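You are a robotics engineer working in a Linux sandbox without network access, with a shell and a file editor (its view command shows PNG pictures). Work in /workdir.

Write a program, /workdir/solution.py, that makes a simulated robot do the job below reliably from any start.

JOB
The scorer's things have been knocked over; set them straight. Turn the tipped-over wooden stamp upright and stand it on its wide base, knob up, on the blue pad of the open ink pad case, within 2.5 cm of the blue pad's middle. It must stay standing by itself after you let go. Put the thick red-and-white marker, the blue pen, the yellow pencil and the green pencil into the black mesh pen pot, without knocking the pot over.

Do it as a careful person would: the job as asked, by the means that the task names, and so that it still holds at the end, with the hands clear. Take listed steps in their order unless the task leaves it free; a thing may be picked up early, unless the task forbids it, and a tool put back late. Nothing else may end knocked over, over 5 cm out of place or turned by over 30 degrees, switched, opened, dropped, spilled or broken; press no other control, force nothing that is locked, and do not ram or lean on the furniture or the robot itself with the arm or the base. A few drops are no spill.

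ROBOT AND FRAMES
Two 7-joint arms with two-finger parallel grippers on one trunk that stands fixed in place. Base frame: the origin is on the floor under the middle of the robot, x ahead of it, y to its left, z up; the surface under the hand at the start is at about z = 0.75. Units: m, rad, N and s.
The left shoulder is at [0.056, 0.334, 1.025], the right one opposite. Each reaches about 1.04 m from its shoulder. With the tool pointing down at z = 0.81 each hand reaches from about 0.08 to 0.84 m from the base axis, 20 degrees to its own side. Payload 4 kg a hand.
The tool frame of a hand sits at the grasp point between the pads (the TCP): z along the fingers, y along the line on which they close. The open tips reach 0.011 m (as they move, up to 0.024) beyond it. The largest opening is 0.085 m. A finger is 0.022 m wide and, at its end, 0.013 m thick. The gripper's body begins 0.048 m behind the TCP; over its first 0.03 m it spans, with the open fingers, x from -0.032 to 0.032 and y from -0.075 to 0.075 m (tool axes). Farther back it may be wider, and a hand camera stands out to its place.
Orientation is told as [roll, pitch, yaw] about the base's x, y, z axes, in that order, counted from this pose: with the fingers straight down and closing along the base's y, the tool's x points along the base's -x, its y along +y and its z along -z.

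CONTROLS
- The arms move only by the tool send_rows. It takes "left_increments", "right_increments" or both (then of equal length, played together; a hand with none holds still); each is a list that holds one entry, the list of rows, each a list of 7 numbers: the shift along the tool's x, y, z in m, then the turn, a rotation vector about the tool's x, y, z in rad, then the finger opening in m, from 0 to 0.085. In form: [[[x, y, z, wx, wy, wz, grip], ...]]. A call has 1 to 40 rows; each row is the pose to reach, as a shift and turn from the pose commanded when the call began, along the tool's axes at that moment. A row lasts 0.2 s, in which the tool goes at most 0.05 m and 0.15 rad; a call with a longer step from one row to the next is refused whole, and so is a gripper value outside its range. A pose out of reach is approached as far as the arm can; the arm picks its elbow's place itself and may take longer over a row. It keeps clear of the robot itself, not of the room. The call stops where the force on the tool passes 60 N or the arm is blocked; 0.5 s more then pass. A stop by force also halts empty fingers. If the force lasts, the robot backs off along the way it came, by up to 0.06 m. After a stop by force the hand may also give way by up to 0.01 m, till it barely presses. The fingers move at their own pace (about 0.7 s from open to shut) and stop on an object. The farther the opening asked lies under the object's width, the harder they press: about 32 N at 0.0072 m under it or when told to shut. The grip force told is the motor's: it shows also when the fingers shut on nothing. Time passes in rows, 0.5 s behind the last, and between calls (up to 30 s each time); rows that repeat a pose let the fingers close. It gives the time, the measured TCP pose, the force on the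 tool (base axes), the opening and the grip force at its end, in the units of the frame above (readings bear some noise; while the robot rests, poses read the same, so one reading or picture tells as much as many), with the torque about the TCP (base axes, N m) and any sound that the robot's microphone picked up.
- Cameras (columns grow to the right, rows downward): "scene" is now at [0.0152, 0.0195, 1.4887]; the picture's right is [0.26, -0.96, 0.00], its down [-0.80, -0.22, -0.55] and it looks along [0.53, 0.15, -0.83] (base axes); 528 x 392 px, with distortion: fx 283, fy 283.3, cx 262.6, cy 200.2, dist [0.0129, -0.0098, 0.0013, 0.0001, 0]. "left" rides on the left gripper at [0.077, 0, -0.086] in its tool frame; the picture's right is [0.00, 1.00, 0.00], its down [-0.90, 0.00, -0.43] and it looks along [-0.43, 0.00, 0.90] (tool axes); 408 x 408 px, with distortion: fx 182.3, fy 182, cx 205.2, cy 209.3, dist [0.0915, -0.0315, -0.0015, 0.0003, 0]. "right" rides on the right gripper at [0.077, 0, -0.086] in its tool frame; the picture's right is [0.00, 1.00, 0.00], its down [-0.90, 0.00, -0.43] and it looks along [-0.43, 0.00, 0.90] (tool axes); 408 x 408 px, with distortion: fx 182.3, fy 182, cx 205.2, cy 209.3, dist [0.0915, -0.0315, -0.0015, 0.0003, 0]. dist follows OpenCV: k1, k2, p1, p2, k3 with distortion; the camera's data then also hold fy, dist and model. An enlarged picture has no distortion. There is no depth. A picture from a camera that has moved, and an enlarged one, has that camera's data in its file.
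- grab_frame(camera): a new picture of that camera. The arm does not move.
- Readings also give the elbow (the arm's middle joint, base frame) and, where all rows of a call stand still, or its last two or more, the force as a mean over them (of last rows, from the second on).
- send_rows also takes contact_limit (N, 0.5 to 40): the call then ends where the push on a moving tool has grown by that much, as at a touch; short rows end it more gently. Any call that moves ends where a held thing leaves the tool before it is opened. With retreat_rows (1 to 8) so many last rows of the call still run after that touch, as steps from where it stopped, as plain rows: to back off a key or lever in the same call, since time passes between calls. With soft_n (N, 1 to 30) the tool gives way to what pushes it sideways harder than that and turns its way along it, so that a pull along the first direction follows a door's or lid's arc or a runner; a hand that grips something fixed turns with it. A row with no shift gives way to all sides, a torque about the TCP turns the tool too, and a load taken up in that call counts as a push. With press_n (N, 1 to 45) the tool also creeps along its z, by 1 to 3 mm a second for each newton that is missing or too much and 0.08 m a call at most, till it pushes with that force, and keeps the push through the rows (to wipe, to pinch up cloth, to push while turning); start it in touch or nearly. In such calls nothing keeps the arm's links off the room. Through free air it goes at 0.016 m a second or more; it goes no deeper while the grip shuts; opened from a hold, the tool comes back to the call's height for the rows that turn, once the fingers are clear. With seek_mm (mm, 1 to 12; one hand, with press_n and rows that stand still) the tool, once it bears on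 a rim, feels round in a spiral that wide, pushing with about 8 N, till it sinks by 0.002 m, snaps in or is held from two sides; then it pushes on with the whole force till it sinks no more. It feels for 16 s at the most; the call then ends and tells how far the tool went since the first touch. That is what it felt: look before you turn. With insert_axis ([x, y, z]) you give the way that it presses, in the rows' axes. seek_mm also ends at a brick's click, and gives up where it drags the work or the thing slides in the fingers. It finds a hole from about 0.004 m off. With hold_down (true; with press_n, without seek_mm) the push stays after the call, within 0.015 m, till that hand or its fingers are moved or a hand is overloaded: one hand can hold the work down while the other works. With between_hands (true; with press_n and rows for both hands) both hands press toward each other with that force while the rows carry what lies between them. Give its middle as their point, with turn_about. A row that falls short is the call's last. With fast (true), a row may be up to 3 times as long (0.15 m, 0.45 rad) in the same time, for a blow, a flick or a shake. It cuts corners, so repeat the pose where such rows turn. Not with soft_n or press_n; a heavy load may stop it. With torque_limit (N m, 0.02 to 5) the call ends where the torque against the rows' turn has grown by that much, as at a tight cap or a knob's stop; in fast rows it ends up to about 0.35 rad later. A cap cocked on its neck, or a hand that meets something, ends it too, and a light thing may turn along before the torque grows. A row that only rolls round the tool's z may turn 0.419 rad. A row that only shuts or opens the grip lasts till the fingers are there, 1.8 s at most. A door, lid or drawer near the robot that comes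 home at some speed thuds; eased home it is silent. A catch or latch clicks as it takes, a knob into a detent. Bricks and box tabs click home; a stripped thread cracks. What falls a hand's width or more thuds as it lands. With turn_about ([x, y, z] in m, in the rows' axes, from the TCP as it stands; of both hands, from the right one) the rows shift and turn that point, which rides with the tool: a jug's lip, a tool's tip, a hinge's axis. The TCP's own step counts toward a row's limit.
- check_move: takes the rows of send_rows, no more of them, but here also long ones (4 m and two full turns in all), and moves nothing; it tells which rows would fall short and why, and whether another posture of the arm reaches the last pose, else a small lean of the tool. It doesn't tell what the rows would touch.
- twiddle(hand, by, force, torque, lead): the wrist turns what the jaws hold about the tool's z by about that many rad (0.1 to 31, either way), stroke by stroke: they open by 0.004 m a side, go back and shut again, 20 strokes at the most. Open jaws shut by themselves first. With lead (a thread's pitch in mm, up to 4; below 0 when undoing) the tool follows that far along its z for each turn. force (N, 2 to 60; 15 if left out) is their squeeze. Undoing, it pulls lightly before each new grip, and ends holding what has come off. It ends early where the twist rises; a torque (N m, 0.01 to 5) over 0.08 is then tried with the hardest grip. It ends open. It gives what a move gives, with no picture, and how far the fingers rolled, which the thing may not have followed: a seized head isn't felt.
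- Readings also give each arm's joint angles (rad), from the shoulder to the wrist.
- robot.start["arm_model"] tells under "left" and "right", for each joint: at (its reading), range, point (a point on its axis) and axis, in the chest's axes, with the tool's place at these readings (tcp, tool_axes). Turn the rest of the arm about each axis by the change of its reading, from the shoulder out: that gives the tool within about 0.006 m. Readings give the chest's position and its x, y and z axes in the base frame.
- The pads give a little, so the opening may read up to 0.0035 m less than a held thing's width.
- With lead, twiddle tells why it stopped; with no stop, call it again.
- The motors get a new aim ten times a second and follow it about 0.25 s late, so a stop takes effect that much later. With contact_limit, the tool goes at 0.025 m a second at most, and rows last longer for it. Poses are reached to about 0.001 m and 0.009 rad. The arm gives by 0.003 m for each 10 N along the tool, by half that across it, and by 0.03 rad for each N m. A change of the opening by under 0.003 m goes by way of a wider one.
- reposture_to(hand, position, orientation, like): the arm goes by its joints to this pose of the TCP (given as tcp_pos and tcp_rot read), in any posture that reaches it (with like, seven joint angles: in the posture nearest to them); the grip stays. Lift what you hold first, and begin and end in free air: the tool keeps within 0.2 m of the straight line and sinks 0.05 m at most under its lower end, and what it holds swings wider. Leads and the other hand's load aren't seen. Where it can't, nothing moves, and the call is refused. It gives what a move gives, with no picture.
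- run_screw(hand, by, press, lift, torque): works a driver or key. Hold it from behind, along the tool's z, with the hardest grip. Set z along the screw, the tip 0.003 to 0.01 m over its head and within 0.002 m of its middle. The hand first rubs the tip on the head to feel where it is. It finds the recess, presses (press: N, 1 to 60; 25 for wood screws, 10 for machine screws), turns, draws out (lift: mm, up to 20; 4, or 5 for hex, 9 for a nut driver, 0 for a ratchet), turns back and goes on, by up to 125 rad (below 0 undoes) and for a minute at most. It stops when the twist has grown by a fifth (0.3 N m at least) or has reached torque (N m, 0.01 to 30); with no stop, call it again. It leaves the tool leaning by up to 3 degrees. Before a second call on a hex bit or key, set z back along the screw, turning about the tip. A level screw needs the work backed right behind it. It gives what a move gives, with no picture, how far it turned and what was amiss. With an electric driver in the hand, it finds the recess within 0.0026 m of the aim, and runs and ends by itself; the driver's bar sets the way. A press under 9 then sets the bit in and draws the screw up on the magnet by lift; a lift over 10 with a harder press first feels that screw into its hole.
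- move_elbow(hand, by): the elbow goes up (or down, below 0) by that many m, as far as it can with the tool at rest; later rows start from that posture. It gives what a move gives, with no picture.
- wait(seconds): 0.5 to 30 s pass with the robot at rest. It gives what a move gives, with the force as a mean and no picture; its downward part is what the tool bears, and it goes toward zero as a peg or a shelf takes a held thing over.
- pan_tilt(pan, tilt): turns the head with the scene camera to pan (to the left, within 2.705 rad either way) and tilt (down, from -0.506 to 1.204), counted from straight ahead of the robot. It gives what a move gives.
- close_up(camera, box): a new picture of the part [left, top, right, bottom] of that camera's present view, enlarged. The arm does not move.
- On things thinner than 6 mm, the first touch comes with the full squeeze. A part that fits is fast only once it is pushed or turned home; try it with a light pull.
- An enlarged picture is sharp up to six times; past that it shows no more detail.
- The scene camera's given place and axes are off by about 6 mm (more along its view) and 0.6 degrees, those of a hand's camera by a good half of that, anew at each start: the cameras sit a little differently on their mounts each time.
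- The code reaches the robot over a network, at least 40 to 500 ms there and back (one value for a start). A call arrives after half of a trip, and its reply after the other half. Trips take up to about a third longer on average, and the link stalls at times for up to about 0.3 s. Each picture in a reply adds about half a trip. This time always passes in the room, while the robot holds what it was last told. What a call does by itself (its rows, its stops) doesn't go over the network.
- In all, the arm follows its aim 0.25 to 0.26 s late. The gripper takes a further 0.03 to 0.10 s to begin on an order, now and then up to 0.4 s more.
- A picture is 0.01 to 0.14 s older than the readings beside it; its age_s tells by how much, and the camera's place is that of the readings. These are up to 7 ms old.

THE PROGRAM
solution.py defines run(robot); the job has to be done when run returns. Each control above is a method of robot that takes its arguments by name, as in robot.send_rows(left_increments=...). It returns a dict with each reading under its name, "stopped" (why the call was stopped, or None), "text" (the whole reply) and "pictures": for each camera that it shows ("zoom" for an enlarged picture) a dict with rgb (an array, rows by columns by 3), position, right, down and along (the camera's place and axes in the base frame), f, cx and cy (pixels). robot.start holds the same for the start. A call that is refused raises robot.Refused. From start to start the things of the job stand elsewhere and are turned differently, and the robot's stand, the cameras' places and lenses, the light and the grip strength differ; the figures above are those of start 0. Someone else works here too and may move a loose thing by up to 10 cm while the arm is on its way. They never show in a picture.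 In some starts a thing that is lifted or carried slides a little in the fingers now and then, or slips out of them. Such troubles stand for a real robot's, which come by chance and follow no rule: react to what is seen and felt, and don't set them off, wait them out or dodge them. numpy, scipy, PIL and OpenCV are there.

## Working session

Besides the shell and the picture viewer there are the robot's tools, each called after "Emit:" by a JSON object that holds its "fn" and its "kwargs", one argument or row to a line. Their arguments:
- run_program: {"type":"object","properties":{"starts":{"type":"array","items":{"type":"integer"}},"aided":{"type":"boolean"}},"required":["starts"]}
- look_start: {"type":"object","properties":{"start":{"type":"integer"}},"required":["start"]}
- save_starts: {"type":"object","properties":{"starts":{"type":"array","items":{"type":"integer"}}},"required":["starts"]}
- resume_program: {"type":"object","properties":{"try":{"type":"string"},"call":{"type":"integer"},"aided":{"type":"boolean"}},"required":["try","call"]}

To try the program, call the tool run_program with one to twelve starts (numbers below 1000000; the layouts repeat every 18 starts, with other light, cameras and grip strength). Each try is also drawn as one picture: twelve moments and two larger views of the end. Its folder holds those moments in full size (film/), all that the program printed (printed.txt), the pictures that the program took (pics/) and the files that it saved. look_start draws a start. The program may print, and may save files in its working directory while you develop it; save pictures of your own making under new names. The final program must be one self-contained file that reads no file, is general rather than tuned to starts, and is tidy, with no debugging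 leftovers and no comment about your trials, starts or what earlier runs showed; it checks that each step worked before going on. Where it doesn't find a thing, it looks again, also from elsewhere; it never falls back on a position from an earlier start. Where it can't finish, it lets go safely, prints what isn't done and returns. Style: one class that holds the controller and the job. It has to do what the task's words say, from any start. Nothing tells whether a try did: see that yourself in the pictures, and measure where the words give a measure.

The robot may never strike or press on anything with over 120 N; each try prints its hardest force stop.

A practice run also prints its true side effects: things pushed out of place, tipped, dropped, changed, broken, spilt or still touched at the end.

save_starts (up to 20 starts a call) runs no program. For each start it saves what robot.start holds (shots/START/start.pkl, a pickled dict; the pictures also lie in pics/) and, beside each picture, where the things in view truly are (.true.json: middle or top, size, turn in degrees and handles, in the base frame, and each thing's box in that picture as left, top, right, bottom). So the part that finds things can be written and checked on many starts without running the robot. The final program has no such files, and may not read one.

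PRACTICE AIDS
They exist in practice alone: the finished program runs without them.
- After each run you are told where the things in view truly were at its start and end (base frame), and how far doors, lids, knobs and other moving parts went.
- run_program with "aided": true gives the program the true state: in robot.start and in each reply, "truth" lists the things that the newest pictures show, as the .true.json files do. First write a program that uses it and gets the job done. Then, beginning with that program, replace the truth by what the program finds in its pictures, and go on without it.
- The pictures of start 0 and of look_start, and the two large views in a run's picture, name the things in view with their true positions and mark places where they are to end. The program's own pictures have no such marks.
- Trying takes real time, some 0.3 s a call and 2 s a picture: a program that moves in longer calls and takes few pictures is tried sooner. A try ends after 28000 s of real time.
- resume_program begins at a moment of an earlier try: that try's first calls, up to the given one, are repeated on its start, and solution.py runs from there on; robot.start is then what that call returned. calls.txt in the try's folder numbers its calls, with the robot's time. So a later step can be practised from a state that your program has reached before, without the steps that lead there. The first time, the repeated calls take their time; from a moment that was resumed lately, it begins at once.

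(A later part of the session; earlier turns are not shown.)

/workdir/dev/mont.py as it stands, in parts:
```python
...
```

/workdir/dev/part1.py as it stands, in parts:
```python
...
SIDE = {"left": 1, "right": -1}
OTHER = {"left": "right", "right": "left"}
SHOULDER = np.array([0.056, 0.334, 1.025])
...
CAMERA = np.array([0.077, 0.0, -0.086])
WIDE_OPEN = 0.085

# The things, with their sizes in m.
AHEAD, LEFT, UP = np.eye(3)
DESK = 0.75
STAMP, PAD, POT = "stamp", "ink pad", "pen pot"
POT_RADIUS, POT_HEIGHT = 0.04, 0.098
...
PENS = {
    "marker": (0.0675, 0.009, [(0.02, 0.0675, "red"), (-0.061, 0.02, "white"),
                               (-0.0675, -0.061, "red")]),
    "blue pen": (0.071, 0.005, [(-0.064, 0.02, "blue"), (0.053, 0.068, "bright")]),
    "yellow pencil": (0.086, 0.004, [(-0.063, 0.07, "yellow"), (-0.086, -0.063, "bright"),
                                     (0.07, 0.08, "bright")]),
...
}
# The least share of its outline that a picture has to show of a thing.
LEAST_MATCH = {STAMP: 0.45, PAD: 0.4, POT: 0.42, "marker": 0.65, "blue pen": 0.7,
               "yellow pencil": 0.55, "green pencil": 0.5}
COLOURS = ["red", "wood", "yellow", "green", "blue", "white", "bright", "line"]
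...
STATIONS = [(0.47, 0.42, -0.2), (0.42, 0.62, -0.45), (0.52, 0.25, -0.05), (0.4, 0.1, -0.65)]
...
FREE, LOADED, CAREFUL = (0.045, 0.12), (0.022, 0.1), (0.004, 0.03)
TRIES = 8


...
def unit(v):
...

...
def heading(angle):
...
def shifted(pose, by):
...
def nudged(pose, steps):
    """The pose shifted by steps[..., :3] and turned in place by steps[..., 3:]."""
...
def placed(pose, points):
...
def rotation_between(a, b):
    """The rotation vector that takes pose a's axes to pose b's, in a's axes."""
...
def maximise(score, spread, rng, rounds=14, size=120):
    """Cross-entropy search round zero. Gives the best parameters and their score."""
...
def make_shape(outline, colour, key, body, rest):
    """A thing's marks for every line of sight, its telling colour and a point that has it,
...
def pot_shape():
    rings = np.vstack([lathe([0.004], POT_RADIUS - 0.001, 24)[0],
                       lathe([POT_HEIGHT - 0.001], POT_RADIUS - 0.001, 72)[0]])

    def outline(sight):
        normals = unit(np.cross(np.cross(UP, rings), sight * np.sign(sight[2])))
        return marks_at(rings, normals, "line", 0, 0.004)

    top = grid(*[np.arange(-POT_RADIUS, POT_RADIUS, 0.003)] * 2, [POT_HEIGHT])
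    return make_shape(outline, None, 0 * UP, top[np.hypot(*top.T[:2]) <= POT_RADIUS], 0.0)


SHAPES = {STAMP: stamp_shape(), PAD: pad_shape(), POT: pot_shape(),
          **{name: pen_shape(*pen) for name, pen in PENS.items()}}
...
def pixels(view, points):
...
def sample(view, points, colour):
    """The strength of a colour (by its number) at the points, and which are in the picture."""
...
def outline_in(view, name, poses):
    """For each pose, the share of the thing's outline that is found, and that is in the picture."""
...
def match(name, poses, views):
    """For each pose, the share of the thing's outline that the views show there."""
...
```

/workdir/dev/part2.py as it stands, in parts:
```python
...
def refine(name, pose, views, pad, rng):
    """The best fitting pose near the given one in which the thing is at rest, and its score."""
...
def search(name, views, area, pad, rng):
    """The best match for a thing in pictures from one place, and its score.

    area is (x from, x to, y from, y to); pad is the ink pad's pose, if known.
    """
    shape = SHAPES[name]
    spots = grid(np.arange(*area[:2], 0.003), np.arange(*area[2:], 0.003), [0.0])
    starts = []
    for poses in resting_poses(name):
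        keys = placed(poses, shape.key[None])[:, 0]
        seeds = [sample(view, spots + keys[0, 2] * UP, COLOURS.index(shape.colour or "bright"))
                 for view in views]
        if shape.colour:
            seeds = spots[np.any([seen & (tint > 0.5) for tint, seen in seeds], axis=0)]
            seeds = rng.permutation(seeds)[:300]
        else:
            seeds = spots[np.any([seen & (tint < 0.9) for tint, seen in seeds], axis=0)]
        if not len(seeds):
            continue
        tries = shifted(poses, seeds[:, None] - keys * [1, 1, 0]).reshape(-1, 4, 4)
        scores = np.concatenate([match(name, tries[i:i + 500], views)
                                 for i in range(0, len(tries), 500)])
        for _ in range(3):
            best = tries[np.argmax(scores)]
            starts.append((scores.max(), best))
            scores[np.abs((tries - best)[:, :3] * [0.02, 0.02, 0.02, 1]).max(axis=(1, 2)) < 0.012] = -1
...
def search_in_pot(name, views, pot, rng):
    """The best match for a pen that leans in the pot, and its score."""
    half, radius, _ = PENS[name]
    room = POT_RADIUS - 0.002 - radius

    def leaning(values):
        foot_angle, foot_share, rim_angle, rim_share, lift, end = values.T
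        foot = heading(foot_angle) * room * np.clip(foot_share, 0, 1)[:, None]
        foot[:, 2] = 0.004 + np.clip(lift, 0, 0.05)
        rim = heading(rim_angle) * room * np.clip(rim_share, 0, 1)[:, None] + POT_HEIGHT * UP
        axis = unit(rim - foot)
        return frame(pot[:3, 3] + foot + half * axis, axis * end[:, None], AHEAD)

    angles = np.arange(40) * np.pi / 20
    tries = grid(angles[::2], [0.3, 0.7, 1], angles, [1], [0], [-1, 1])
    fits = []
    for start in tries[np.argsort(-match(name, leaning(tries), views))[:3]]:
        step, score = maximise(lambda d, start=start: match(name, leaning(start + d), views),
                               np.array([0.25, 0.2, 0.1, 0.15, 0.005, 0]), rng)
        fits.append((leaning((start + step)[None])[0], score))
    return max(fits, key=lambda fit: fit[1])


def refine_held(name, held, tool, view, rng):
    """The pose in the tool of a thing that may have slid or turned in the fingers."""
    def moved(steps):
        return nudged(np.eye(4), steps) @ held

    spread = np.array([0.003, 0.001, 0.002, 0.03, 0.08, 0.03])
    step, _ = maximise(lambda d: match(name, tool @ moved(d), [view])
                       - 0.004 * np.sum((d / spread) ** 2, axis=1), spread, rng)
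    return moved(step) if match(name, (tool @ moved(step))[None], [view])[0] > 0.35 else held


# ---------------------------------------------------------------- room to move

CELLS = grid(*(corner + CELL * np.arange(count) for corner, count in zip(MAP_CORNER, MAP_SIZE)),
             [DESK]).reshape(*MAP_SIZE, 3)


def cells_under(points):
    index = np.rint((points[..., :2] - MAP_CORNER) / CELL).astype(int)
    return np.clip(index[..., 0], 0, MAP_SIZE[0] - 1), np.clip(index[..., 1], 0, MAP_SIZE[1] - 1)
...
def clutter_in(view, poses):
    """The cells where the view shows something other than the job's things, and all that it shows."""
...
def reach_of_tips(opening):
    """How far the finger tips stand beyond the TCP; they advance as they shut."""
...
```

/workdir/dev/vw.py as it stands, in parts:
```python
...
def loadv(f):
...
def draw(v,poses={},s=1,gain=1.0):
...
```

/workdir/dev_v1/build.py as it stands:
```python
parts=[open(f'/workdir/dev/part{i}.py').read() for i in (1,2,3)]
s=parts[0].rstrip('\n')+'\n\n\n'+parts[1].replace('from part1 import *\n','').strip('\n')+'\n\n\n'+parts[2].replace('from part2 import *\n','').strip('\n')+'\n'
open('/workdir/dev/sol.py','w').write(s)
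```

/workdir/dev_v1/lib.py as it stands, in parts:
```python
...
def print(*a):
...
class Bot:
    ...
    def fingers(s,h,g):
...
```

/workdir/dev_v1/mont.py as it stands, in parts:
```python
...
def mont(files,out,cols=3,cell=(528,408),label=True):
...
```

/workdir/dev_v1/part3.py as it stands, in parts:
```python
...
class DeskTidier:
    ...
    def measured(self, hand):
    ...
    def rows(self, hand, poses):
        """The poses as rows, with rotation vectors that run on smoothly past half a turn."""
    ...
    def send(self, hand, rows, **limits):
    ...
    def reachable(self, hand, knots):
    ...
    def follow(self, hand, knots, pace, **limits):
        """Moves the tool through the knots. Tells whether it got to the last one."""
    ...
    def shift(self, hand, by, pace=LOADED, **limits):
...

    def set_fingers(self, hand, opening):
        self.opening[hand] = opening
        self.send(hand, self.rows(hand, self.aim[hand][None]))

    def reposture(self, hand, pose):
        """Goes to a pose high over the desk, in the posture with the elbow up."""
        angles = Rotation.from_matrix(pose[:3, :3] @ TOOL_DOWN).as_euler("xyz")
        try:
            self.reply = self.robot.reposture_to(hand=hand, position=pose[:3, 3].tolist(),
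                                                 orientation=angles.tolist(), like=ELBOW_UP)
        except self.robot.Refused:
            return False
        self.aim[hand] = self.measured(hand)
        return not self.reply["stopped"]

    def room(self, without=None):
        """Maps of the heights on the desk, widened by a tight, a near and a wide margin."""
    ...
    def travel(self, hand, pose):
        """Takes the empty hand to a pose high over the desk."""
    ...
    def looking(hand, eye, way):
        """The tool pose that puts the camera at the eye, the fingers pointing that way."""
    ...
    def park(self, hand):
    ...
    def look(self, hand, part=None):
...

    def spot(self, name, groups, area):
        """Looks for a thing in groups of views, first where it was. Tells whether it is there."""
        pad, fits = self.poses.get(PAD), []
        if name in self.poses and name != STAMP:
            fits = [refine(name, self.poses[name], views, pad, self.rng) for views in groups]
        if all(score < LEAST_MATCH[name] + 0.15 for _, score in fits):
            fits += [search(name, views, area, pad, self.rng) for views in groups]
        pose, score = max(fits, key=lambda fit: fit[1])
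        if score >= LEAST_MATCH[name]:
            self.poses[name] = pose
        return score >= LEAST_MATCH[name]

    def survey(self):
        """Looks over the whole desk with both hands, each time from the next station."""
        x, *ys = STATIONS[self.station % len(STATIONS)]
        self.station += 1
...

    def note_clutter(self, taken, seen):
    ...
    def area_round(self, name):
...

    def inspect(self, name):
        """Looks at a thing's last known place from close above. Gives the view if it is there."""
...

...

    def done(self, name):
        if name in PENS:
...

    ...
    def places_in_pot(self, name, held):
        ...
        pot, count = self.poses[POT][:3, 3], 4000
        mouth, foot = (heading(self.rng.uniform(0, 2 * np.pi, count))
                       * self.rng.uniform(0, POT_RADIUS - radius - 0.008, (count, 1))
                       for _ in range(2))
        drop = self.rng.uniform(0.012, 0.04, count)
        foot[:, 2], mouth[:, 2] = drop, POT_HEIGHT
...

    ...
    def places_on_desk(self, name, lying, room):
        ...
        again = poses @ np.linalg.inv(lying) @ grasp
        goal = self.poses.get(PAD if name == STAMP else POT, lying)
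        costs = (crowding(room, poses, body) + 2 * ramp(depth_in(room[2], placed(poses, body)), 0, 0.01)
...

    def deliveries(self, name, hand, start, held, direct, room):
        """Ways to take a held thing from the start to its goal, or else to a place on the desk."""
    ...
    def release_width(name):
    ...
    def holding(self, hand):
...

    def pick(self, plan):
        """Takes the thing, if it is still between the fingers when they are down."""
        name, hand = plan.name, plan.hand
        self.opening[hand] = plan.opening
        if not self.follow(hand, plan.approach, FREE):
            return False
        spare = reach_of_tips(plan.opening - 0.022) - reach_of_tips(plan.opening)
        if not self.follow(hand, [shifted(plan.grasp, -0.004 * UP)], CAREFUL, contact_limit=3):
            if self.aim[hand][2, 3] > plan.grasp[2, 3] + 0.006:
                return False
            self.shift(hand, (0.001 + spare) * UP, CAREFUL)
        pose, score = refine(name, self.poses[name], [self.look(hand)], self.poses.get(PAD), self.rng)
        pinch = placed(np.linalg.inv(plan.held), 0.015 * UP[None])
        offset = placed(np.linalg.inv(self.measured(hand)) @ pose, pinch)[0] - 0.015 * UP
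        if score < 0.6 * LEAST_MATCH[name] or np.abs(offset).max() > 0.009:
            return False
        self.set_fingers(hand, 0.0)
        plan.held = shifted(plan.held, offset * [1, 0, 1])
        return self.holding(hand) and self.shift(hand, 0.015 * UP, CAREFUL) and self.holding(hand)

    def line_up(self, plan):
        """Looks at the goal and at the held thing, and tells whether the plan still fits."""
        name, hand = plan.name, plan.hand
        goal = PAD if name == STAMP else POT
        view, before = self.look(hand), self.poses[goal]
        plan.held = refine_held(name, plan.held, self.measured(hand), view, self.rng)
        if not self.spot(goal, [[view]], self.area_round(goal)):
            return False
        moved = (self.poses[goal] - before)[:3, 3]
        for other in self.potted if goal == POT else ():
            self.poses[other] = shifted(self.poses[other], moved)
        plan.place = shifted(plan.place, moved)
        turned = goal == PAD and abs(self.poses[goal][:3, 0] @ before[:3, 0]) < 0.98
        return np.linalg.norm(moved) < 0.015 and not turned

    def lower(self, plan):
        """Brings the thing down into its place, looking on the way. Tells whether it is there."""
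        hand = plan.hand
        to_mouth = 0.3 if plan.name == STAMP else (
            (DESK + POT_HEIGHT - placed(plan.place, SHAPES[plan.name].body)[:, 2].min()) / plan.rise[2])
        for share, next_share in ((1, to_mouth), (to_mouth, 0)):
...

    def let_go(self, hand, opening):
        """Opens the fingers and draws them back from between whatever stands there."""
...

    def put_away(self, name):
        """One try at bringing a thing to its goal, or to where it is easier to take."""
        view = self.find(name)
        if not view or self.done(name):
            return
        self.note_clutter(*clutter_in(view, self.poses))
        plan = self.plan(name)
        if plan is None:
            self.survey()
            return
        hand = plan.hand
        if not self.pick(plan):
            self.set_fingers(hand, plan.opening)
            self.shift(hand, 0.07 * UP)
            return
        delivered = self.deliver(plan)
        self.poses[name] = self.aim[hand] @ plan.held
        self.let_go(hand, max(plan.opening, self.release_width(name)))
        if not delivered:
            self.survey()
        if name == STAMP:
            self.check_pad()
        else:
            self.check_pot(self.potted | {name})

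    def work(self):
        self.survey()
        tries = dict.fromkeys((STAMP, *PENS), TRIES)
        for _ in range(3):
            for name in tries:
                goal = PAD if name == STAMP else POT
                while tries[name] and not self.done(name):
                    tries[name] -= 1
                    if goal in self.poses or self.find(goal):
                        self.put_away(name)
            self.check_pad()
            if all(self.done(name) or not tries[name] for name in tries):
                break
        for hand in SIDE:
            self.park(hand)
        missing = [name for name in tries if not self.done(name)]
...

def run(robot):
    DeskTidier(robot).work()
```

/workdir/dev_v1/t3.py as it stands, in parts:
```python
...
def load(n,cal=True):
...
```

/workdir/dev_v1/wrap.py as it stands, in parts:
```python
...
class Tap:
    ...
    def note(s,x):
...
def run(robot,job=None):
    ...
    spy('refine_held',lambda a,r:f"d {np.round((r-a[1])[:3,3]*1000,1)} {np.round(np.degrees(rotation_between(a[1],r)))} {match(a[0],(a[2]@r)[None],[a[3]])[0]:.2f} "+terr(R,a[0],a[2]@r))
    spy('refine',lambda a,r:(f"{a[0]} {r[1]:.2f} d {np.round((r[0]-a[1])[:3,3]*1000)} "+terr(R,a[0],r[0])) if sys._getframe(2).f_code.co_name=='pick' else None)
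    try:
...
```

View /workdir/dev/m.png

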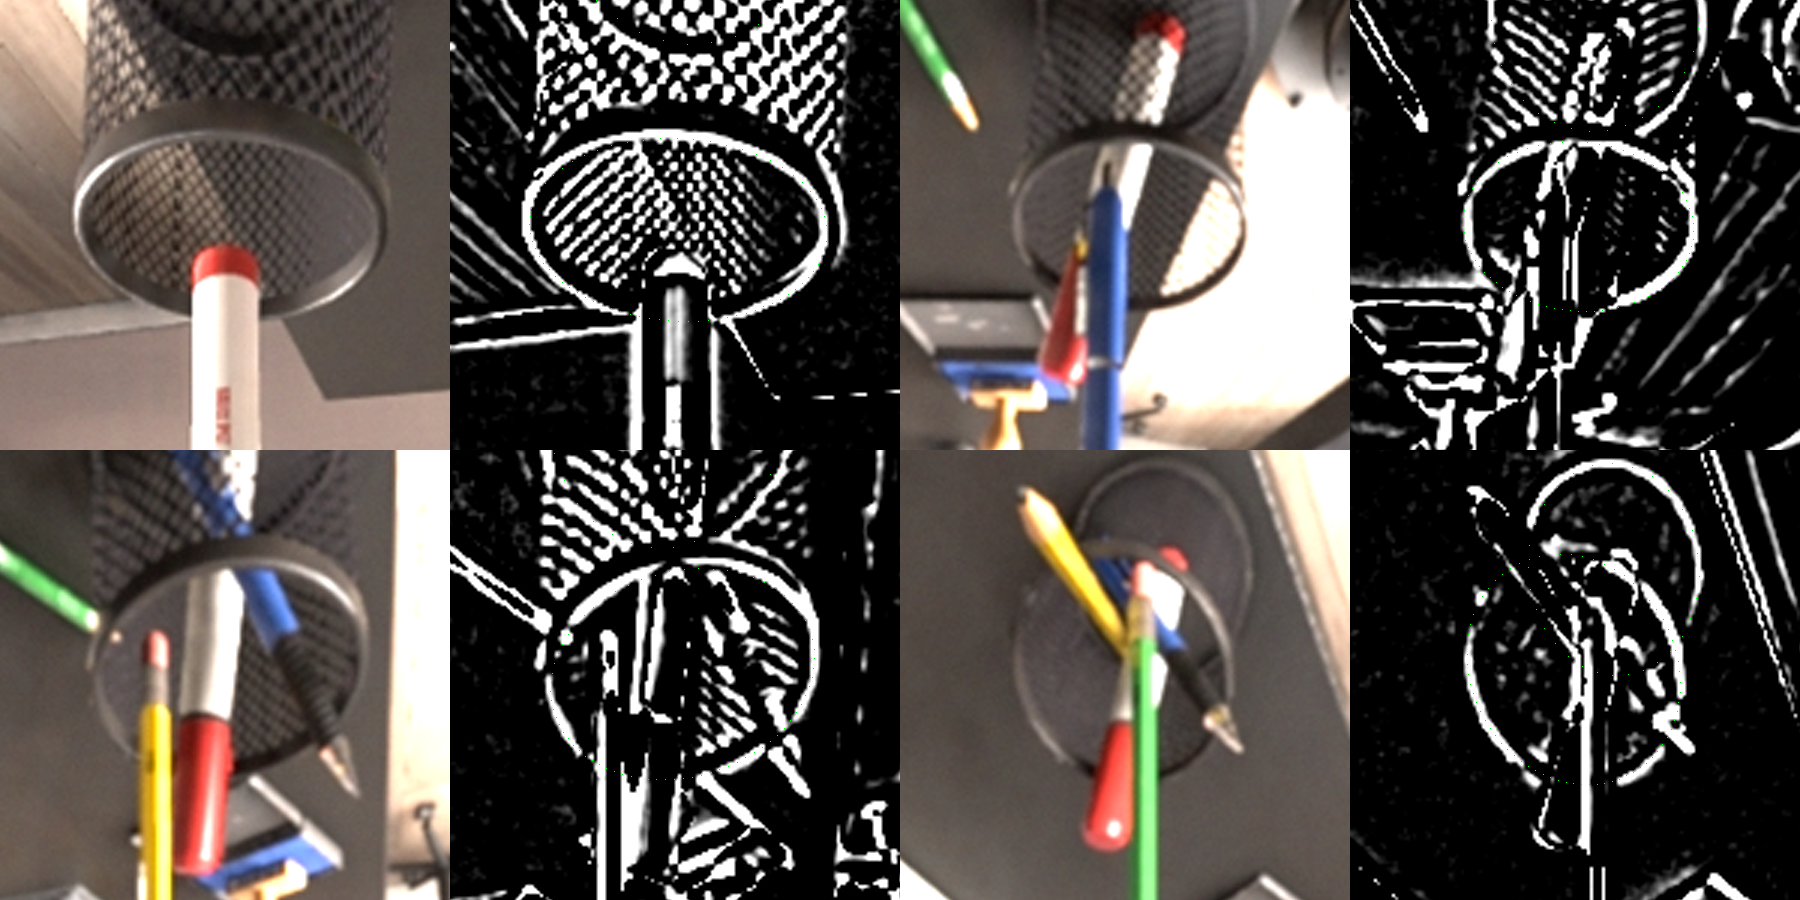

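```bash
cd /workdir && OMP_NUM_THREADS=1 python3 - <<'E'
import sys,time; sys.path.insert(0,'dev')
from vw import *
rng=np.random.default_rng(0); out=[]
for n,name in ((9,STAMP),(26,STAMP),(31,STAMP),(180,POT),(155,'marker'),(258,'yellow pencil')):
    d,v=loadv(f'runs/012_start9/v{n:03d}.pkl'); c=d['truth'].get(name,d['truth']['pencils'][0])['centre']; t=time.time()
    P,s=search(name,[v],(c[0]-.16,c[0]+.16,c[1]-.16,c[1]+.16),d['poses'].get(PAD),rng); print(n,s,P[:3,2:].T.round(3).tolist(),c,time.time()-t)
    q=pixels(v,np.array(c)).astype(int); h=v.rgb.shape[0]; x0,y0=np.clip(q-110,0,h-220)
    out.append(draw(v,[(name,P)],2,1.2)[2*y0:2*y0+440,2*x0:2*x0+440])
mont(out,'dev/m.png',3,(440,440))
E
sed -n 30,70p dev/t4.py
```

```text
9 0.96758306 [[0.312, -0.95, 0.004], [0.587, 0.148, 0.766]] [0.6, 0.11, 0.766] 1.017808198928833
26 0.9038205 [[0.0, 0.0, 1.0], [0.519, -0.047, 0.765]] [0.519, -0.047, 0.803] 0.8790926933288574
31 0.56157535 [[0.0, 0.0, 1.0], [0.519, -0.048, 0.765]] [0.519, -0.047, 0.803] 0.9216840267181396
180 0.2572547 [[0.0, 0.0, 1.0], [0.355, -0.258, 0.75]] [0.472, -0.344, 0.799] 0.35710906982421875
155 0.9732388 [[-0.787, 0.617, -0.0], [0.571, 0.52, 0.759]] [0.572, 0.521, 0.759] 0.2580416202545166
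258 0.9259117 [[-0.024, 1.0, -0.0], [0.66, -0.348, 0.754]] [0.661, -0.348, 0.754] 0.2992877960205078
    pad=S(PAD,views)[0]
    for name in names:
        t0=time.time(); P,s=S(name,views); dt=time.time()-t0
        if P is None: R[name]=np.full(8,99.); continue
        e,y,tl,t=err(name,P,T)
        # blank the thing and search again
        vs=[]
        for v in views:
            w=SimpleNamespace(**vars(v)); w.maps=v.maps.copy(); px=pixels(v,placed(P,np.vstack([SHAPES[name].body,SHAPES[name].marks[:,3:6]]))).clip(-2000,2000)
            m=np.zeros(v.maps.shape[:2],np.uint8); cv2.fillConvexPoly(m,cv2.convexHull(px.astype(np.int32)),1); w.maps[cv2.dilate(m,np.ones((5,5)))>0]=0; vs.append(w)
        f=S(name,vs)[1]
        R[name]=np.r_[e,y,tl,s,f,dt]
    tm=[t for t in D['truth'] if t['name'] in('kitchen timer','dial')][0]['centre'][0]
    return n,R,fe-tm
if __name__=='__main__':
    from multiprocessing import Pool
    names=[n for n in SHAPES if len(sys.argv)<4 or any(a in n for a in sys.argv[3:])]
    res=Pool(2).map(one,[(n,sys.argv[1],names,int(sys.argv[2])) for n in ALL])
    np.set_printoptions(precision=2,suppress=True,linewidth=200)
    print('edge',np.array([r[2] for r in res]))
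    for name in names:
        A=np.array([r[1][name] for r in res])
        print(name,'mean',A.mean(0)[:5],'sd',A.std(0)[:5],'t',A[:,7].mean().round(1)); print('   s',A[:,5],'false',A[:,6].max().round(2))
        for r,a in zip(res,A):
            if np.abs(a[:3]).max()>7 or abs(a[3])>5 or abs(a[4])>6: print('    !',r[0],a)
```

View /workdir/dev/m.png

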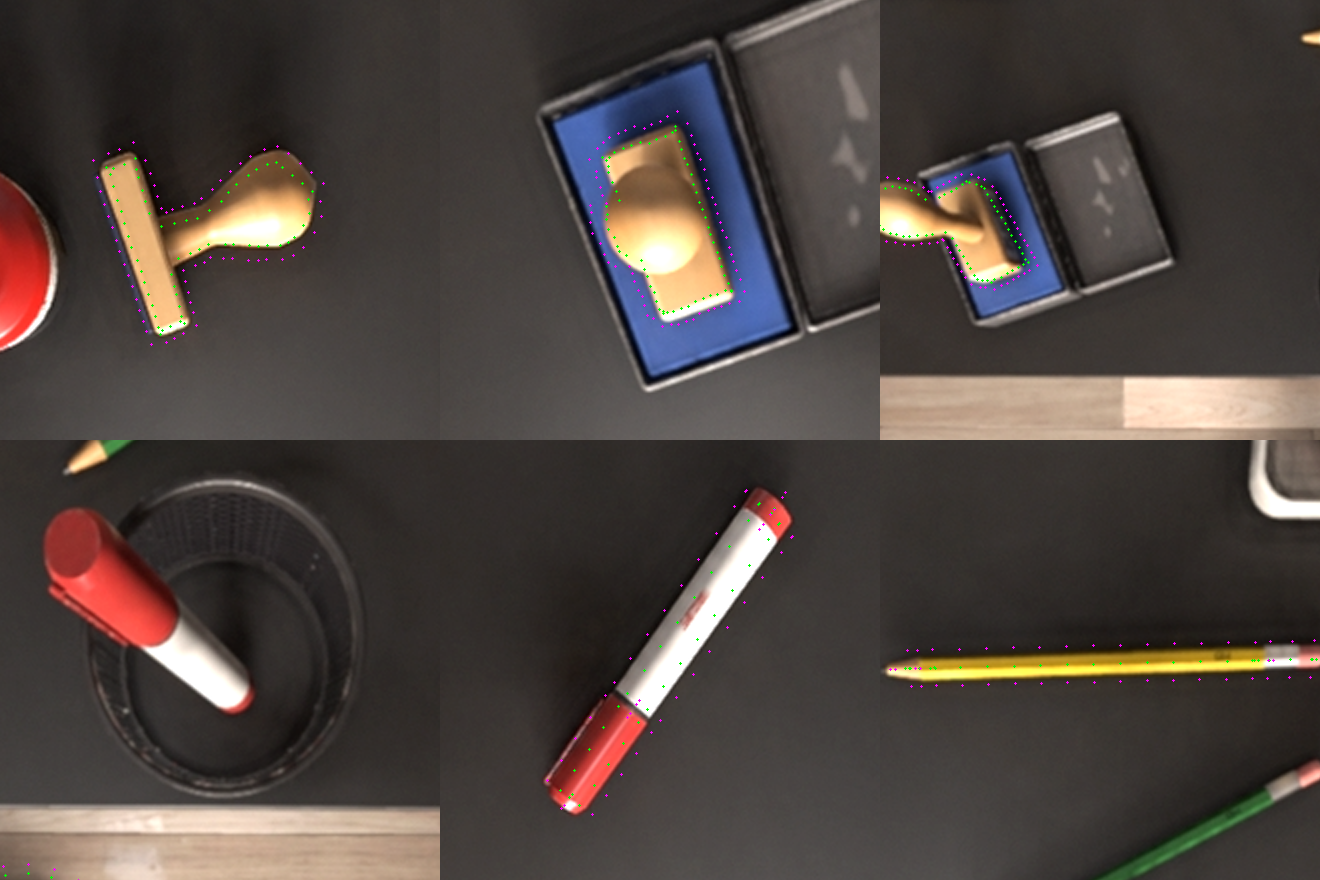

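```bash
cd /workdir && python3 - <<'E'
p=open('dev/part2.py').read()
old=p[p.index("        seeds = [sample(view, spots"):p.index("        if not len(seeds):")]
new='''        tints, seen = np.swapaxes([sample(view, spots + keys[0, 2] * UP, COLOURS.index(shape.colour))
                                   for view in views], 0, 1)
        if name == POT:
            seeds = spots[seen.any(axis=0)]
        else:
            seeds = rng.permutation(spots[np.any(tints * seen > 0.5, axis=0)])[:400]
'''
p=p.replace(old,new)
open('dev/part2.py','w').write(p)
p=open('dev/part1.py').read()
p=p.replace("make_shape(outline, None, 0 * UP","make_shape(outline, \"line\", 0 * UP")
open('dev/part1.py','w').write(p)
p=open('dev/t4.py').read()
p=p.replace("SHAPES[name].marks[:,3:6]","SHAPES[name].marks[::4,::9,:,3:6].reshape(-1,3)")
open('dev/t4.py','w').write(p)
E
python3 dev/build.py; OMP_NUM_THREADS=1 timeout 570 python3 dev/t4.py s0 1
```

```text
edge [-0.16 -0.16 -0.16 -0.16 -0.16 -0.16 -0.16 -0.16 -0.16 -0.16 -0.16 -0.16 -0.16 -0.16]
stamp mean [-0.13 -0.05  1.26  1.57  0.91] sd [1.44 3.46 2.26 3.96 3.74] t 4.1
   s [0.73 0.73 0.7  0.75 0.81 0.71 0.71 0.75 0.72 0.61 0.75 0.76 0.73 0.83] false 0.45
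    ! 119 [-0.44  5.   -0.   13.44  0.    0.61  0.23  4.37]
    ! 125 [-2.17 -5.06  8.73  7.74 13.54  0.83  0.45  5.47]
ink pad mean [-0.28  0.63  0.36 -0.34  0.  ] sd [1.25 3.53 0.89 1.15 0.  ] t 1.8
   s [0.87 0.66 0.65 0.97 0.57 0.56 0.75 0.73 0.6  0.84 0.79 0.54 0.68 0.8 ] false 0.22
    ! 113 [-1.82  9.98 -1.    2.57  0.    0.57  0.22  1.33]
pen pot mean [-0.07  0.12 -0.    0.    0.  ] sd [1.   1.68 0.   0.   0.  ] t 4.3
   s [0.81 0.85 0.87 0.52 0.87 0.79 0.72 0.73 0.75 0.81 0.78 0.86 0.72 0.54] false 0.36
marker mean [ 0.08  0.09  0.16 -0.59 -0.07] sd [2.02 1.98 0.25 1.04 0.27] t 1.2
   s [0.94 0.9  0.87 0.84 0.93 0.86 0.87 0.88 0.87 0.91 0.9  0.9  0.97 0.84] false 0.5
blue pen mean [ 0.24  0.4  -0.06 -0.09 -0.01] sd [2.11 2.17 0.26 1.01 0.03] t 1.0
   s [0.85 0.99 1.   0.97 0.98 0.98 0.98 0.98 0.96 1.   0.95 0.99 0.98 0.98] false 0.62
yellow pencil mean [  1.28   0.16   0.29 -12.96  -0.11] sd [ 1.7   2.92  0.49 46.24  0.4 ] t 0.9
   s [0.92 0.89 0.99 0.79 0.9  0.83 0.83 0.87 0.82 0.9  0.91 0.97 0.78 0.91] false 0.42
    ! 114 [ 3.06 -8.31  0.01 -0.06 -0.01  0.83  0.28  1.38]
    ! 117 [   1.39    4.02    0.01 -179.66    0.01    0.87    0.29    0.91]
green pencil mean [ 0.38 -0.15  0.1   0.48  0.06] sd [1.7  2.59 0.13 1.25 0.13] t 0.4
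   s [0.87 0.87 0.97 0.77 1.   0.9  0.89 0.99 0.95 0.99 0.91 0.86 0.88 0.91] false 0.3
```

```bash
cd /workdir && python3 - <<'E'
p=open('dev/part2.py').read()
old=p[p.index("def refine_held("):p.index("# ---------------------------------------------------------------- room to move")]
new='''def refine_held(name, held, tool, view, rng):
    """The pose in the tool of a thing that may have moved in the fingers.

    The camera lies in the plane in which things pivot, so a pen's pivoting shows as a slide.
    """
    axis = held[:3, 2]
    ways = np.array([[*axis * 0.005, 0, 0, 0],
                     np.r_[np.cross(PINCH, LEFT), LEFT] * 0.08 * (name == STAMP),
                     [*LEFT * 0.0015, 0, 0, 0], [0, 0, 0, *np.cross(axis, LEFT) * 0.02]])

    def score(amounts):
        poses = tool @ nudged(np.eye(4), amounts @ ways) @ held
        return match(name, poses, [view]) - 0.012 * np.abs(amounts).sum(axis=1)

    amounts, found = maximise(score, np.ones(len(ways)), rng)
    return nudged(np.eye(4), amounts[:2] @ ways[:2] * (found > 0.35)) @ held


'''
p=p.replace(old,new)
open('dev/part2.py','w').write(p)
p=open('dev/part1.py').read()
p=p.replace("WIDE_OPEN = 0.085\n","PINCH = np.array([0.0, 0.0, 0.015])  # where the finger tips hold a thing\nWIDE_OPEN = 0.085\n")
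open('dev/part1.py','w').write(p)
E
python3 dev/build.py; cat > dev/t10.py <<'E'
import sys; sys.path.insert(0,'/workdir/dev')
from vw import *
np.set_printoptions(precision=1,suppress=True,linewidth=200); rng=np.random.default_rng(0)
for dd in sorted(glob.glob(f'/workdir/runs/{sys.argv[1]}*')):
    held=None
    for f in sorted(glob.glob(dd+'/v*.pkl')):
        d=pickle.load(open(f,'rb')); p=d['plan']
        if p is None or p.hand!=d['hand'] or 'dist' not in d['pic']: continue
        if d['width']>p.opening-0.003: held=p.held; continue
        d,v=loadv(f); T=d['truth']; c=(d['meas']@held)[:3,3]
        t=T.get(p.name) or min(T['pencils'],key=lambda t:np.linalg.norm(t['centre']-c))
        tc=placed(np.linalg.inv(d['meas']),np.array([t['centre']]))[0]-placed(held,np.array([[0,0,0.039*(p.name==STAMP)]]))[0]
        h=refine_held(p.name,held,d['meas'],v,rng)
        h2=refine_held(p.name,shifted(held,0.012*held[:3,2]),d['meas'],v,rng);h3=refine_held(p.name,shifted(held,-0.012*held[:3,2]),d['meas'],v,rng)
        goal=PAD if p.name==STAMP else POT; G=d['poses'][goal]; share=outline_in(v,goal,G[None])[1,0]; v.least_share=np.clip(share,0.2,0.85)
        g,s=refine(goal,G,[v],None,rng); F=[]
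        for k in range(8):
            G2=shifted(G,heading(np.array(k*np.pi/4))*rng.uniform(0.03,0.1)); sh=outline_in(v,goal,G2[None])[1,0]
            if sh>0.25: v.least_share=min(sh,0.85); F.append(refine(goal,G2,[v],None,rng)[1])
        print(f[-7:-4],p.name[:6],'slide true %.1f est %.1f %.1f %.1f'%(tc@held[:3,2]*1000,*[(x-held)[:3,3]@held[:3,2]*1000 for x in (h,h2,h3)]),'rot %.0f'%np.degrees(rotation_between(held,h)[0]),'| share %.2f s %.2f'%(share,s),(g-G)[:2,3]*1000,'false %.2f'%max(F,default=0))
E
OMP_NUM_THREADS=1 python3 dev/t10.py 012
```

```text
018 stamp slide true 1.2 est 0.7 0.1 0.7 rot -4 | share 1.00 s 0.80 [-1.6  5.5] false 0.78
020 stamp slide true 1.3 est 0.7 1.3 1.0 rot -3 | share 1.00 s 0.69 [-0.3 -0.1] false 0.58
172 marker slide true -2.2 est -5.1 -5.3 -5.4 rot 0 | share 0.86 s 0.61 [-0.4  2. ] false 0.16
174 marker slide true -2.4 est -4.5 -4.6 -4.5 rot 0 | share 0.86 s 0.65 [-1.   0.9] false 0.25
193 blue p slide true -0.3 est -0.1 -0.1 -0.1 rot 0 | share 0.09 s 0.11 [-0.3  1.6] false 0.11
197 blue p slide true 0.4 est 1.0 1.1 1.0 rot 0 | share 0.00 s 0.20 [-28.  -18.5] false 0.12
201 blue p slide true 0.8 est 0.3 1.1 0.3 rot 0 | share 0.00 s 0.18 [16.2 -3.9] false 0.13
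209 blue p slide true -0.2 est 0.1 1.0 0.1 rot 0 | share 0.11 s 0.34 [1.5 2.6] false 0.02
234 blue p slide true -0.8 est -0.6 -0.7 -1.2 rot 0 | share 0.68 s 0.27 [0.9 1.7] false 0.21
238 blue p slide true -0.9 est -1.4 -1.4 -1.5 rot 0 | share 0.67 s 0.36 [0.6 1.6] false 0.18
242 blue p slide true -0.2 est -0.7 -0.8 -1.0 rot 0 | share 0.86 s 0.43 [ 1.1 -1.1] false 0.17
244 blue p slide true -0.8 est -1.3 -1.3 -1.3 rot 0 | share 1.00 s 0.50 [-0.4  0.4] false 0.23
249 blue p slide true -0.5 est -1.1 -1.2 -1.1 rot 0 | share 0.93 s 0.48 [ 0.3 -0.8] false 0.23
251 blue p slide true -0.3 est -0.8 -0.8 -0.8 rot 0 | share 1.00 s 0.52 [-0.  -0.6] false 0.21
267 yellow slide true 3.5 est -1.0 12.0 -8.0 rot 0 | share 0.42 s 0.67 [-1.1  2.3] false 0.26
271 yellow slide true 3.4 est -4.8 12.2 -7.7 rot 0 | share 0.58 s 0.50 [-0.8  1.7] false 0.20
275 yellow slide true 3.2 est -4.4 8.5 -5.1 rot 0 | share 0.62 s 0.47 [-0.8  0.9] false 0.24
279 yellow slide true 3.3 est -4.3 9.1 -4.3 rot 0 | share 0.69 s 0.59 [-1.1  0.7] false 0.18
281 yellow slide true 3.1 est -3.3 10.7 -3.3 rot 0 | share 0.88 s 0.49 [-0.7 -1.1] false 0.22
299 green  slide true -2.0 est 0.8 1.5 1.0 rot 0 | share 0.08 s 0.26 [0.7 2.9] false 0.06
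303 green  slide true -2.4 est 1.9 2.2 1.9 rot 0 | share 0.10 s 0.11 [1.3 2.8] false 0.10
307 green  slide true -2.3 est 1.3 4.4 1.4 rot 0 | share 0.15 s 0.34 [1.5 1.7] false 0.20
311 green  slide true -2.1 est 1.8 1.9 1.8 rot 0 | share 0.46 s 0.46 [1.3 2.2] false 0.18
331 green  slide true 0.9 est -0.7 -0.4 -1.0 rot 0 | share 0.44 s 0.38 [0.3 1.4] false 0.19
335 green  slide true 0.9 est 0.0 0.1 0.0 rot 0 | share 0.40 s 0.46 [0.  1.3] false 0.12
339 green  slide true 1.4 est 1.4 1.4 1.4 rot 0 | share 0.51 s 0.53 [-0.1  2.5] false 0.20
343 green  slide true 0.5 est 0.2 0.7 0.2 rot 0 | share 0.58 s 0.47 [-0.4  1. ] false 0.15
363 green  slide true -2.4 est 0.0 0.1 -0.8 rot 0 | share 0.40 s 0.56 [-0.9  0.6] false 0.24
367 green  slide true -1.6 est -0.7 -0.7 -1.6 rot 0 | share 0.65 s 0.51 [-1.2  0.2] false 0.26
371 green  slide true -2.1 est -1.7 -1.7 -1.7 rot 0 | share 0.68 s 0.38 [0.9 2.6] false 0.16
375 green  slide true -2.2 est -0.8 0.2 -0.8 rot 0 | share 0.41 s 0.44 [0.7 2. ] false 0.15
395 green  slide true -1.2 est -0.2 -0.9 -1.0 rot 0 | share 0.53 s 0.58 [-1.1  1.3] false 0.11
399 green  slide true -1.1 est -0.9 -0.9 -1.0 rot 0 | share 0.44 s 0.68 [0.  1.3] false 0.29
403 green  slide true -1.8 est 0.1 0.9 0.3 rot 0 | share 0.49 s 0.60 [0.1 1.5] false 0.24
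407 green  slide true -1.6 est -0.9 -0.9 -0.9 rot 0 | share 0.68 s 0.35 [-0.6  0.6] false 0.15
427 green  slide true -1.9 est -4.0 -4.1 -4.7 rot 0 | share 0.22 s 0.46 [-0.7  2.5] false 0.15
431 green  slide true -1.5 est -4.3 -4.3 -5.0 rot 0 | share 0.35 s 0.62 [-0.6  1.8] false 0.22
435 green  slide true -1.9 est -3.1 -3.0 -3.9 rot 0 | share 0.38 s 0.76 [-0.9  1.1] false 0.13
439 green  slide true -1.8 est -5.0 -5.0 -5.3 rot 0 | share 0.31 s 0.71 [-1.  2.] false 0.18
459 green  slide true -0.2 est -5.0 -5.0 -5.1 rot 0 | share 0.48 s 0.53 [0.  2.5] false 0.14
463 green  slide true 0.6 est -0.5 7.3 -0.9 rot 0 | share 0.57 s 0.55 [0.3 2.1] false 0.16
467 green  slide true 0.2 est -3.6 -3.7 -3.8 rot 0 | share 0.74 s 0.51 [-2.3  0.7] false 0.14
469 green  slide true 0.2 est -4.4 -4.4 -4.7 rot 0 | share 1.00 s 0.52 [-0.6 -0.1] false 0.15
```

```bash
cd /workdir && python3 - <<'E'
p=open('dev/part3.py').read()
def sub(a,b,new):
    global p
    i=p.index(a); j=p.index(b,i); p=p[:i]+new+p[j:]
sub("    def set_fingers(","    def reposture(",'''    def settle(self, hand):
        """Lets the arm come to rest and takes its measured pose as the one to go on from."""
        self.reply = self.robot.wait(seconds=0.5)
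        self.aim[hand] = self.measured(hand)

    def set_fingers(self, hand, opening):
        self.opening[hand] = opening
        self.send(hand, self.rows(hand, self.aim[hand][None]))

''')
sub("    def spot(","    def survey(",'''    def note(self, name, pose):
        for pen in self.potted if name == POT and POT in self.poses else ():
            self.poses[pen] = shifted(self.poses[pen], (pose - self.poses[POT])[:3, 3])
        self.poses[name] = pose

    def spot(self, name, groups, area):
        """Looks for a thing in groups of views, first where it was. Tells whether it is there."""
        pad, fits = self.poses.get(PAD), []
        if name in self.poses and name != STAMP:
            fits = [refine(name, self.poses[name], views, pad, self.rng) for views in groups]
        if all(score < LEAST_MATCH[name] + 0.15 for _, score in fits):
            fits += [search(name, views, area, pad, self.rng) for views in groups]
        pose, score = max(fits, key=lambda fit: fit[1])
        if score >= LEAST_MATCH[name]:
            self.note(name, pose)
        return score >= LEAST_MATCH[name]

''')
sub("    def inspect(","    def done(",'''    def inspect(self, name, aside=0.0):
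        """Looks at a thing's last known place from close above. Gives the view if it is there."""
        if name not in self.poses:
            return None
        target = placed(self.poses[name], SHAPES[name].body).mean(axis=0) * [1, 1, 0] + DESK * UP
        hand = "left" if target[1] > 0 else "right"
        shoulder = SHOULDER * [1, SIDE[hand], 0]
        out = (target - shoulder) * [1, 1, 0] - 0.02 * AHEAD + aside * LEFT
        eye = shoulder + out * min(1, 0.6 / np.linalg.norm(out)) + (DESK + 0.34) * UP
        self.park(OTHER[hand])
        self.travel(hand, self.looking(hand, eye, target - eye))
        view = self.look(hand, [104, 20, 304, 220])
        return view if self.spot(name, [[view]], self.area_round(name)) else None

    def find(self, name):
        """A close view of the thing; where it is missing, the desk is searched again."""
        for _ in STATIONS:
            view = self.inspect(name) or self.inspect(name, self.rng.choice([-0.1, 0.1]))
            if view:
                return view
            self.poses.pop(name, None)
            self.survey()
        return self.inspect(name)

    def check_pot(self, name):
        """Sees whether this pen has got into the pot, and how the others lean there."""
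        for aside in (0, 0.12, -0.12):
            view = self.inspect(POT, aside) if aside else self.find(POT)
            if not view:
                return
            for pen in [*self.potted - {name}, name]:
                pose, score = search_in_pot(pen, [view], self.poses[POT], self.rng)
                lying, beside = search(pen, [view], self.area_round(POT), self.poses.get(PAD), self.rng)
                if beside > max(LEAST_MATCH[pen], score + 0.1):
                    self.potted.discard(pen)
                    self.poses[pen] = lying
                    if pen == name:
                        return
                elif score > 0.42:
                    self.potted.add(pen)
                    self.poses[pen] = pose
            if name in self.potted:
                return

    def check_pad(self):
        """Finds the ink pad and the stamp, if that is near it."""
        view = self.find(PAD)
        if not (view and self.spot(STAMP, [[view]], self.area_round(PAD))):
            self.find(STAMP)

''')
p=p.replace('''        mouth, foot = (heading(self.rng.uniform(0, 2 * np.pi, count))
                       * self.rng.uniform(0, POT_RADIUS - radius - 0.008, (count, 1))
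                       for _ in range(2))''','''        mouth, foot = (heading(self.rng.uniform(0, 2 * np.pi, count))
                       * self.rng.uniform(0, POT_RADIUS - radius - margin, (count, 1))
                       for margin in (0.015, 0.009))''')
p=p.replace("drop = self.rng.uniform(0.012, 0.04, count)","drop = self.rng.uniform(0.012, 0.036, count)")
p=p.replace("goal = self.poses.get(PAD if name == STAMP else POT, lying)","goal = self.poses.get(GOAL[name], lying)")
sub("    def pick(","    def let_go(",'''    def pick(self, plan):
        """Takes the thing, if it is still between the fingers when they are down."""
        name, hand = plan.name, plan.hand
        self.opening[hand] = plan.opening
        if not self.follow(hand, plan.approach, FREE):
            return False
        self.settle(hand)
        spare = reach_of_tips(plan.opening - 0.022) - reach_of_tips(plan.opening)
        descent = [plan.approach[-1], shifted(plan.grasp, -0.004 * UP)]
        if not self.follow(hand, descent, CAREFUL, contact_limit=3):
            if self.aim[hand][2, 3] > plan.grasp[2, 3] + 0.006:
                return False
            self.shift(hand, (0.001 + spare) * UP, CAREFUL)
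        pose, score = refine(name, self.poses[name], [self.look(hand)], self.poses.get(PAD), self.rng)
        seen = np.linalg.inv(self.measured(hand)) @ pose
        offset = placed(seen @ np.linalg.inv(plan.held), PINCH[None])[0] - PINCH
        if score < 0.7 * LEAST_MATCH[name] or np.abs(offset).max() > 0.009:
            return False
        self.set_fingers(hand, 0.0)
        plan.held = shifted(plan.held, offset * [1, 0, 1])
        return self.holding(hand) and self.shift(hand, 0.015 * UP, CAREFUL) and self.holding(hand)

    def line_up(self, plan):
        """Corrects the plan by a look from just over the goal. Tells whether it still holds."""
        name, hand, goal = plan.name, plan.hand, GOAL[plan.name]
        view, expected = self.look(hand), self.poses[goal]
        held = refine_held(name, plan.held, self.measured(hand), view, self.rng)
        if name in PENS and np.linalg.norm((held - plan.held)[:3, 3]) > 0.01:
            plan.direct = False  # the pen may have pivoted, so it has to be gripped anew
            return False
        view.least_share = np.clip(outline_in(view, goal, expected[None])[1, 0], 0.3, 0.85)
        pose, score = refine(goal, expected, [view], None, self.rng)
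        moved = (pose - expected)[:3, 3]
        if score < 0.31 or np.linalg.norm(moved) > 0.012 or pose[:3, 0] @ expected[:3, 0] < 0.95 * (goal == PAD) - 1 * (goal == POT):
            return False
        plan.held, plan.release = held, shifted(plan.place, moved / 2) @ np.linalg.inv(held)
        return True

    def foot(self, plan, tool):
        """How high over the desk the held thing's lowest point is, with the tool in this pose."""
        return placed(tool @ plan.held, SHAPES[plan.name].body)[:, 2].min() - DESK

    def lower(self, plan):
        """Brings the thing down into its place. Tells whether it is there."""
        name, hand = plan.name, plan.hand
        self.settle(hand)
        rest = plan.rise
        if plan.direct:
            brink = 0.03 if name == STAMP else POT_HEIGHT + 0.005
            rest = plan.rise * (brink - self.foot(plan, plan.release)) / plan.rise[2]
            descent = [shifted(plan.release, plan.rise), shifted(plan.release, rest)]
            if not (self.follow(hand, descent, CAREFUL, contact_limit=2.5) and self.line_up(plan)):
                return False
        sets_down = name == STAMP or not plan.direct
        descent = [shifted(plan.release, rest), shifted(plan.release, -0.01 * UP * sets_down)]
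        self.follow(hand, descent, CAREFUL, contact_limit=2.5)
        return self.foot(plan, self.aim[hand]) < 0.045

    def deliver(self, plan):
        """Carries the held thing to its place or, failing that, to a free place on the desk."""
        name, hand, goal = plan.name, plan.hand, GOAL[plan.name]
        for attempt in range(6):
            entry = shifted(plan.release, plan.rise)
            arrived = self.follow(hand, [*plan.carry, entry], LOADED)
            if not self.holding(hand) or arrived and self.lower(plan) or not self.holding(hand):
                return
            direct = plan.direct and attempt < 3
            if arrived:
                back = -0.07 * unit(entry[:3, 2] * [1, 1, 0]) * (direct and name in PENS)
                self.follow(hand, [entry, shifted(entry, back)], LOADED)
                if not self.holding(hand):
                    return
                direct = direct and self.spot(goal, [[self.look(hand)]], self.area_round(goal))
            ways = self.deliveries(name, hand, self.aim[hand], plan.held, direct, self.room(without=name))
            ways.sort(key=lambda way: way.cost)
            way = next((way for way in ways if self.reachable(hand, np.array([*way.carry, way.release]))),
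                       ways[0])
            vars(plan).update(vars(way))
        self.shift(hand, -self.foot(plan, self.aim[hand]) * UP, CAREFUL, contact_limit=2.5)

''')
sub("    def put_away(","def run(robot)",'''    def put_away(self, name):
        """One try at bringing a thing to its goal, or to where it is easier to take.

        Gives False if the thing or its goal is nowhere to be seen.
        """
        view = (GOAL[name] in self.poses or self.find(GOAL[name])) and self.find(name)
        if not view or self.done(name):
            return bool(view)
        self.note_clutter(*clutter_in(view, self.poses))
        plan = self.plan(name)
        if plan is None:
            self.survey()
        elif self.pick(plan):
            self.deliver(plan)
            self.poses[name] = self.aim[plan.hand] @ plan.held
            self.let_go(plan.hand, max(plan.opening, self.release_width(name)))
            if plan.direct:
                self.check_pad() if name == STAMP else self.check_pot(name)
        else:
            self.set_fingers(plan.hand, plan.opening)
            self.shift(plan.hand, 0.07 * UP)
        return True

    def work(self):
        self.survey()
        for _ in range(ROUNDS):
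            for name in GOAL:
                for _ in range(TRIES):
                    if self.done(name) or not self.put_away(name):
                        break
            self.check_pad()
            if all(self.done(name) for name in GOAL):
                break
        for hand in SIDE:
            self.park(hand)
        missing = [name for name in GOAL if not self.done(name)]
        print("Not done: " + ", ".join(missing) if missing else "All is in its place.")


''')
p=p.replace(''' or pose[:3, 0] @ expected[:3, 0] < 0.95 * (goal == PAD) - 1 * (goal == POT):''',':')
open('dev/part3.py','w').write(p)
p=open('dev/part1.py').read()
p=p.replace("TRIES = 8\n","ROUNDS, TRIES = 2, 7\n")
p=p.replace("# The least share of its outline","GOAL = {STAMP: PAD, **dict.fromkeys(PENS, POT)}\n# The least share of its outline")
p=p.replace("LEAST_MATCH = {STAMP: 0.45, PAD: 0.4, POT: 0.42,","LEAST_MATCH = {STAMP: 0.55, PAD: 0.35, POT: 0.4,")
open('dev/part1.py','w').write(p)
p=open('dev/part2.py').read()
p=p.replace('''        step, score = maximise(lambda d, start=start: match(name, leaning(start + d), views),
                               np.array([0.25, 0.2, 0.1, 0.15, 0.005, 0]), rng)''','''        step, score = maximise(
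            lambda d, start=start: match(name, leaning(start + d), views) - 8 * np.abs(d[:, 4]),
            np.array([0.25, 0.2, 0.1, 0.15, 0.005, 0]), rng)''')
open('dev/part2.py','w').write(p)
p=open('dev/wrap.py').read()
p=p.replace("=='pick' else None)","in ('pick','line_up') else None)")
open('dev/wrap.py','w').write(p)
E
python3 dev/build.py; cat > dev/lg.sh <<'E'
#!/bin/bash
# condensed log
for d in "$@"; do for f in /workdir/runs/$d*/log.txt; do echo "== $f"; grep -v -E ' look (left|right)|reposture|line_up$|pick$|deliver$|fingers 0.0[2-9]|STOP stopped in row [0-9]+ \((left|right) hand\): the force on the tool changed by as|= True' $f | awk '/survey/{s=1;print;next} s&&/spot/&&/True/{next} s&&/spot/{print;next} {s=0;print}' | sed -E 's/ +/ /g; s/ttilt [A-Za-z0-9]+//' | cut -c1-140; done; done
E
chmod +x dev/lg.sh
```

```text
(no output)
```

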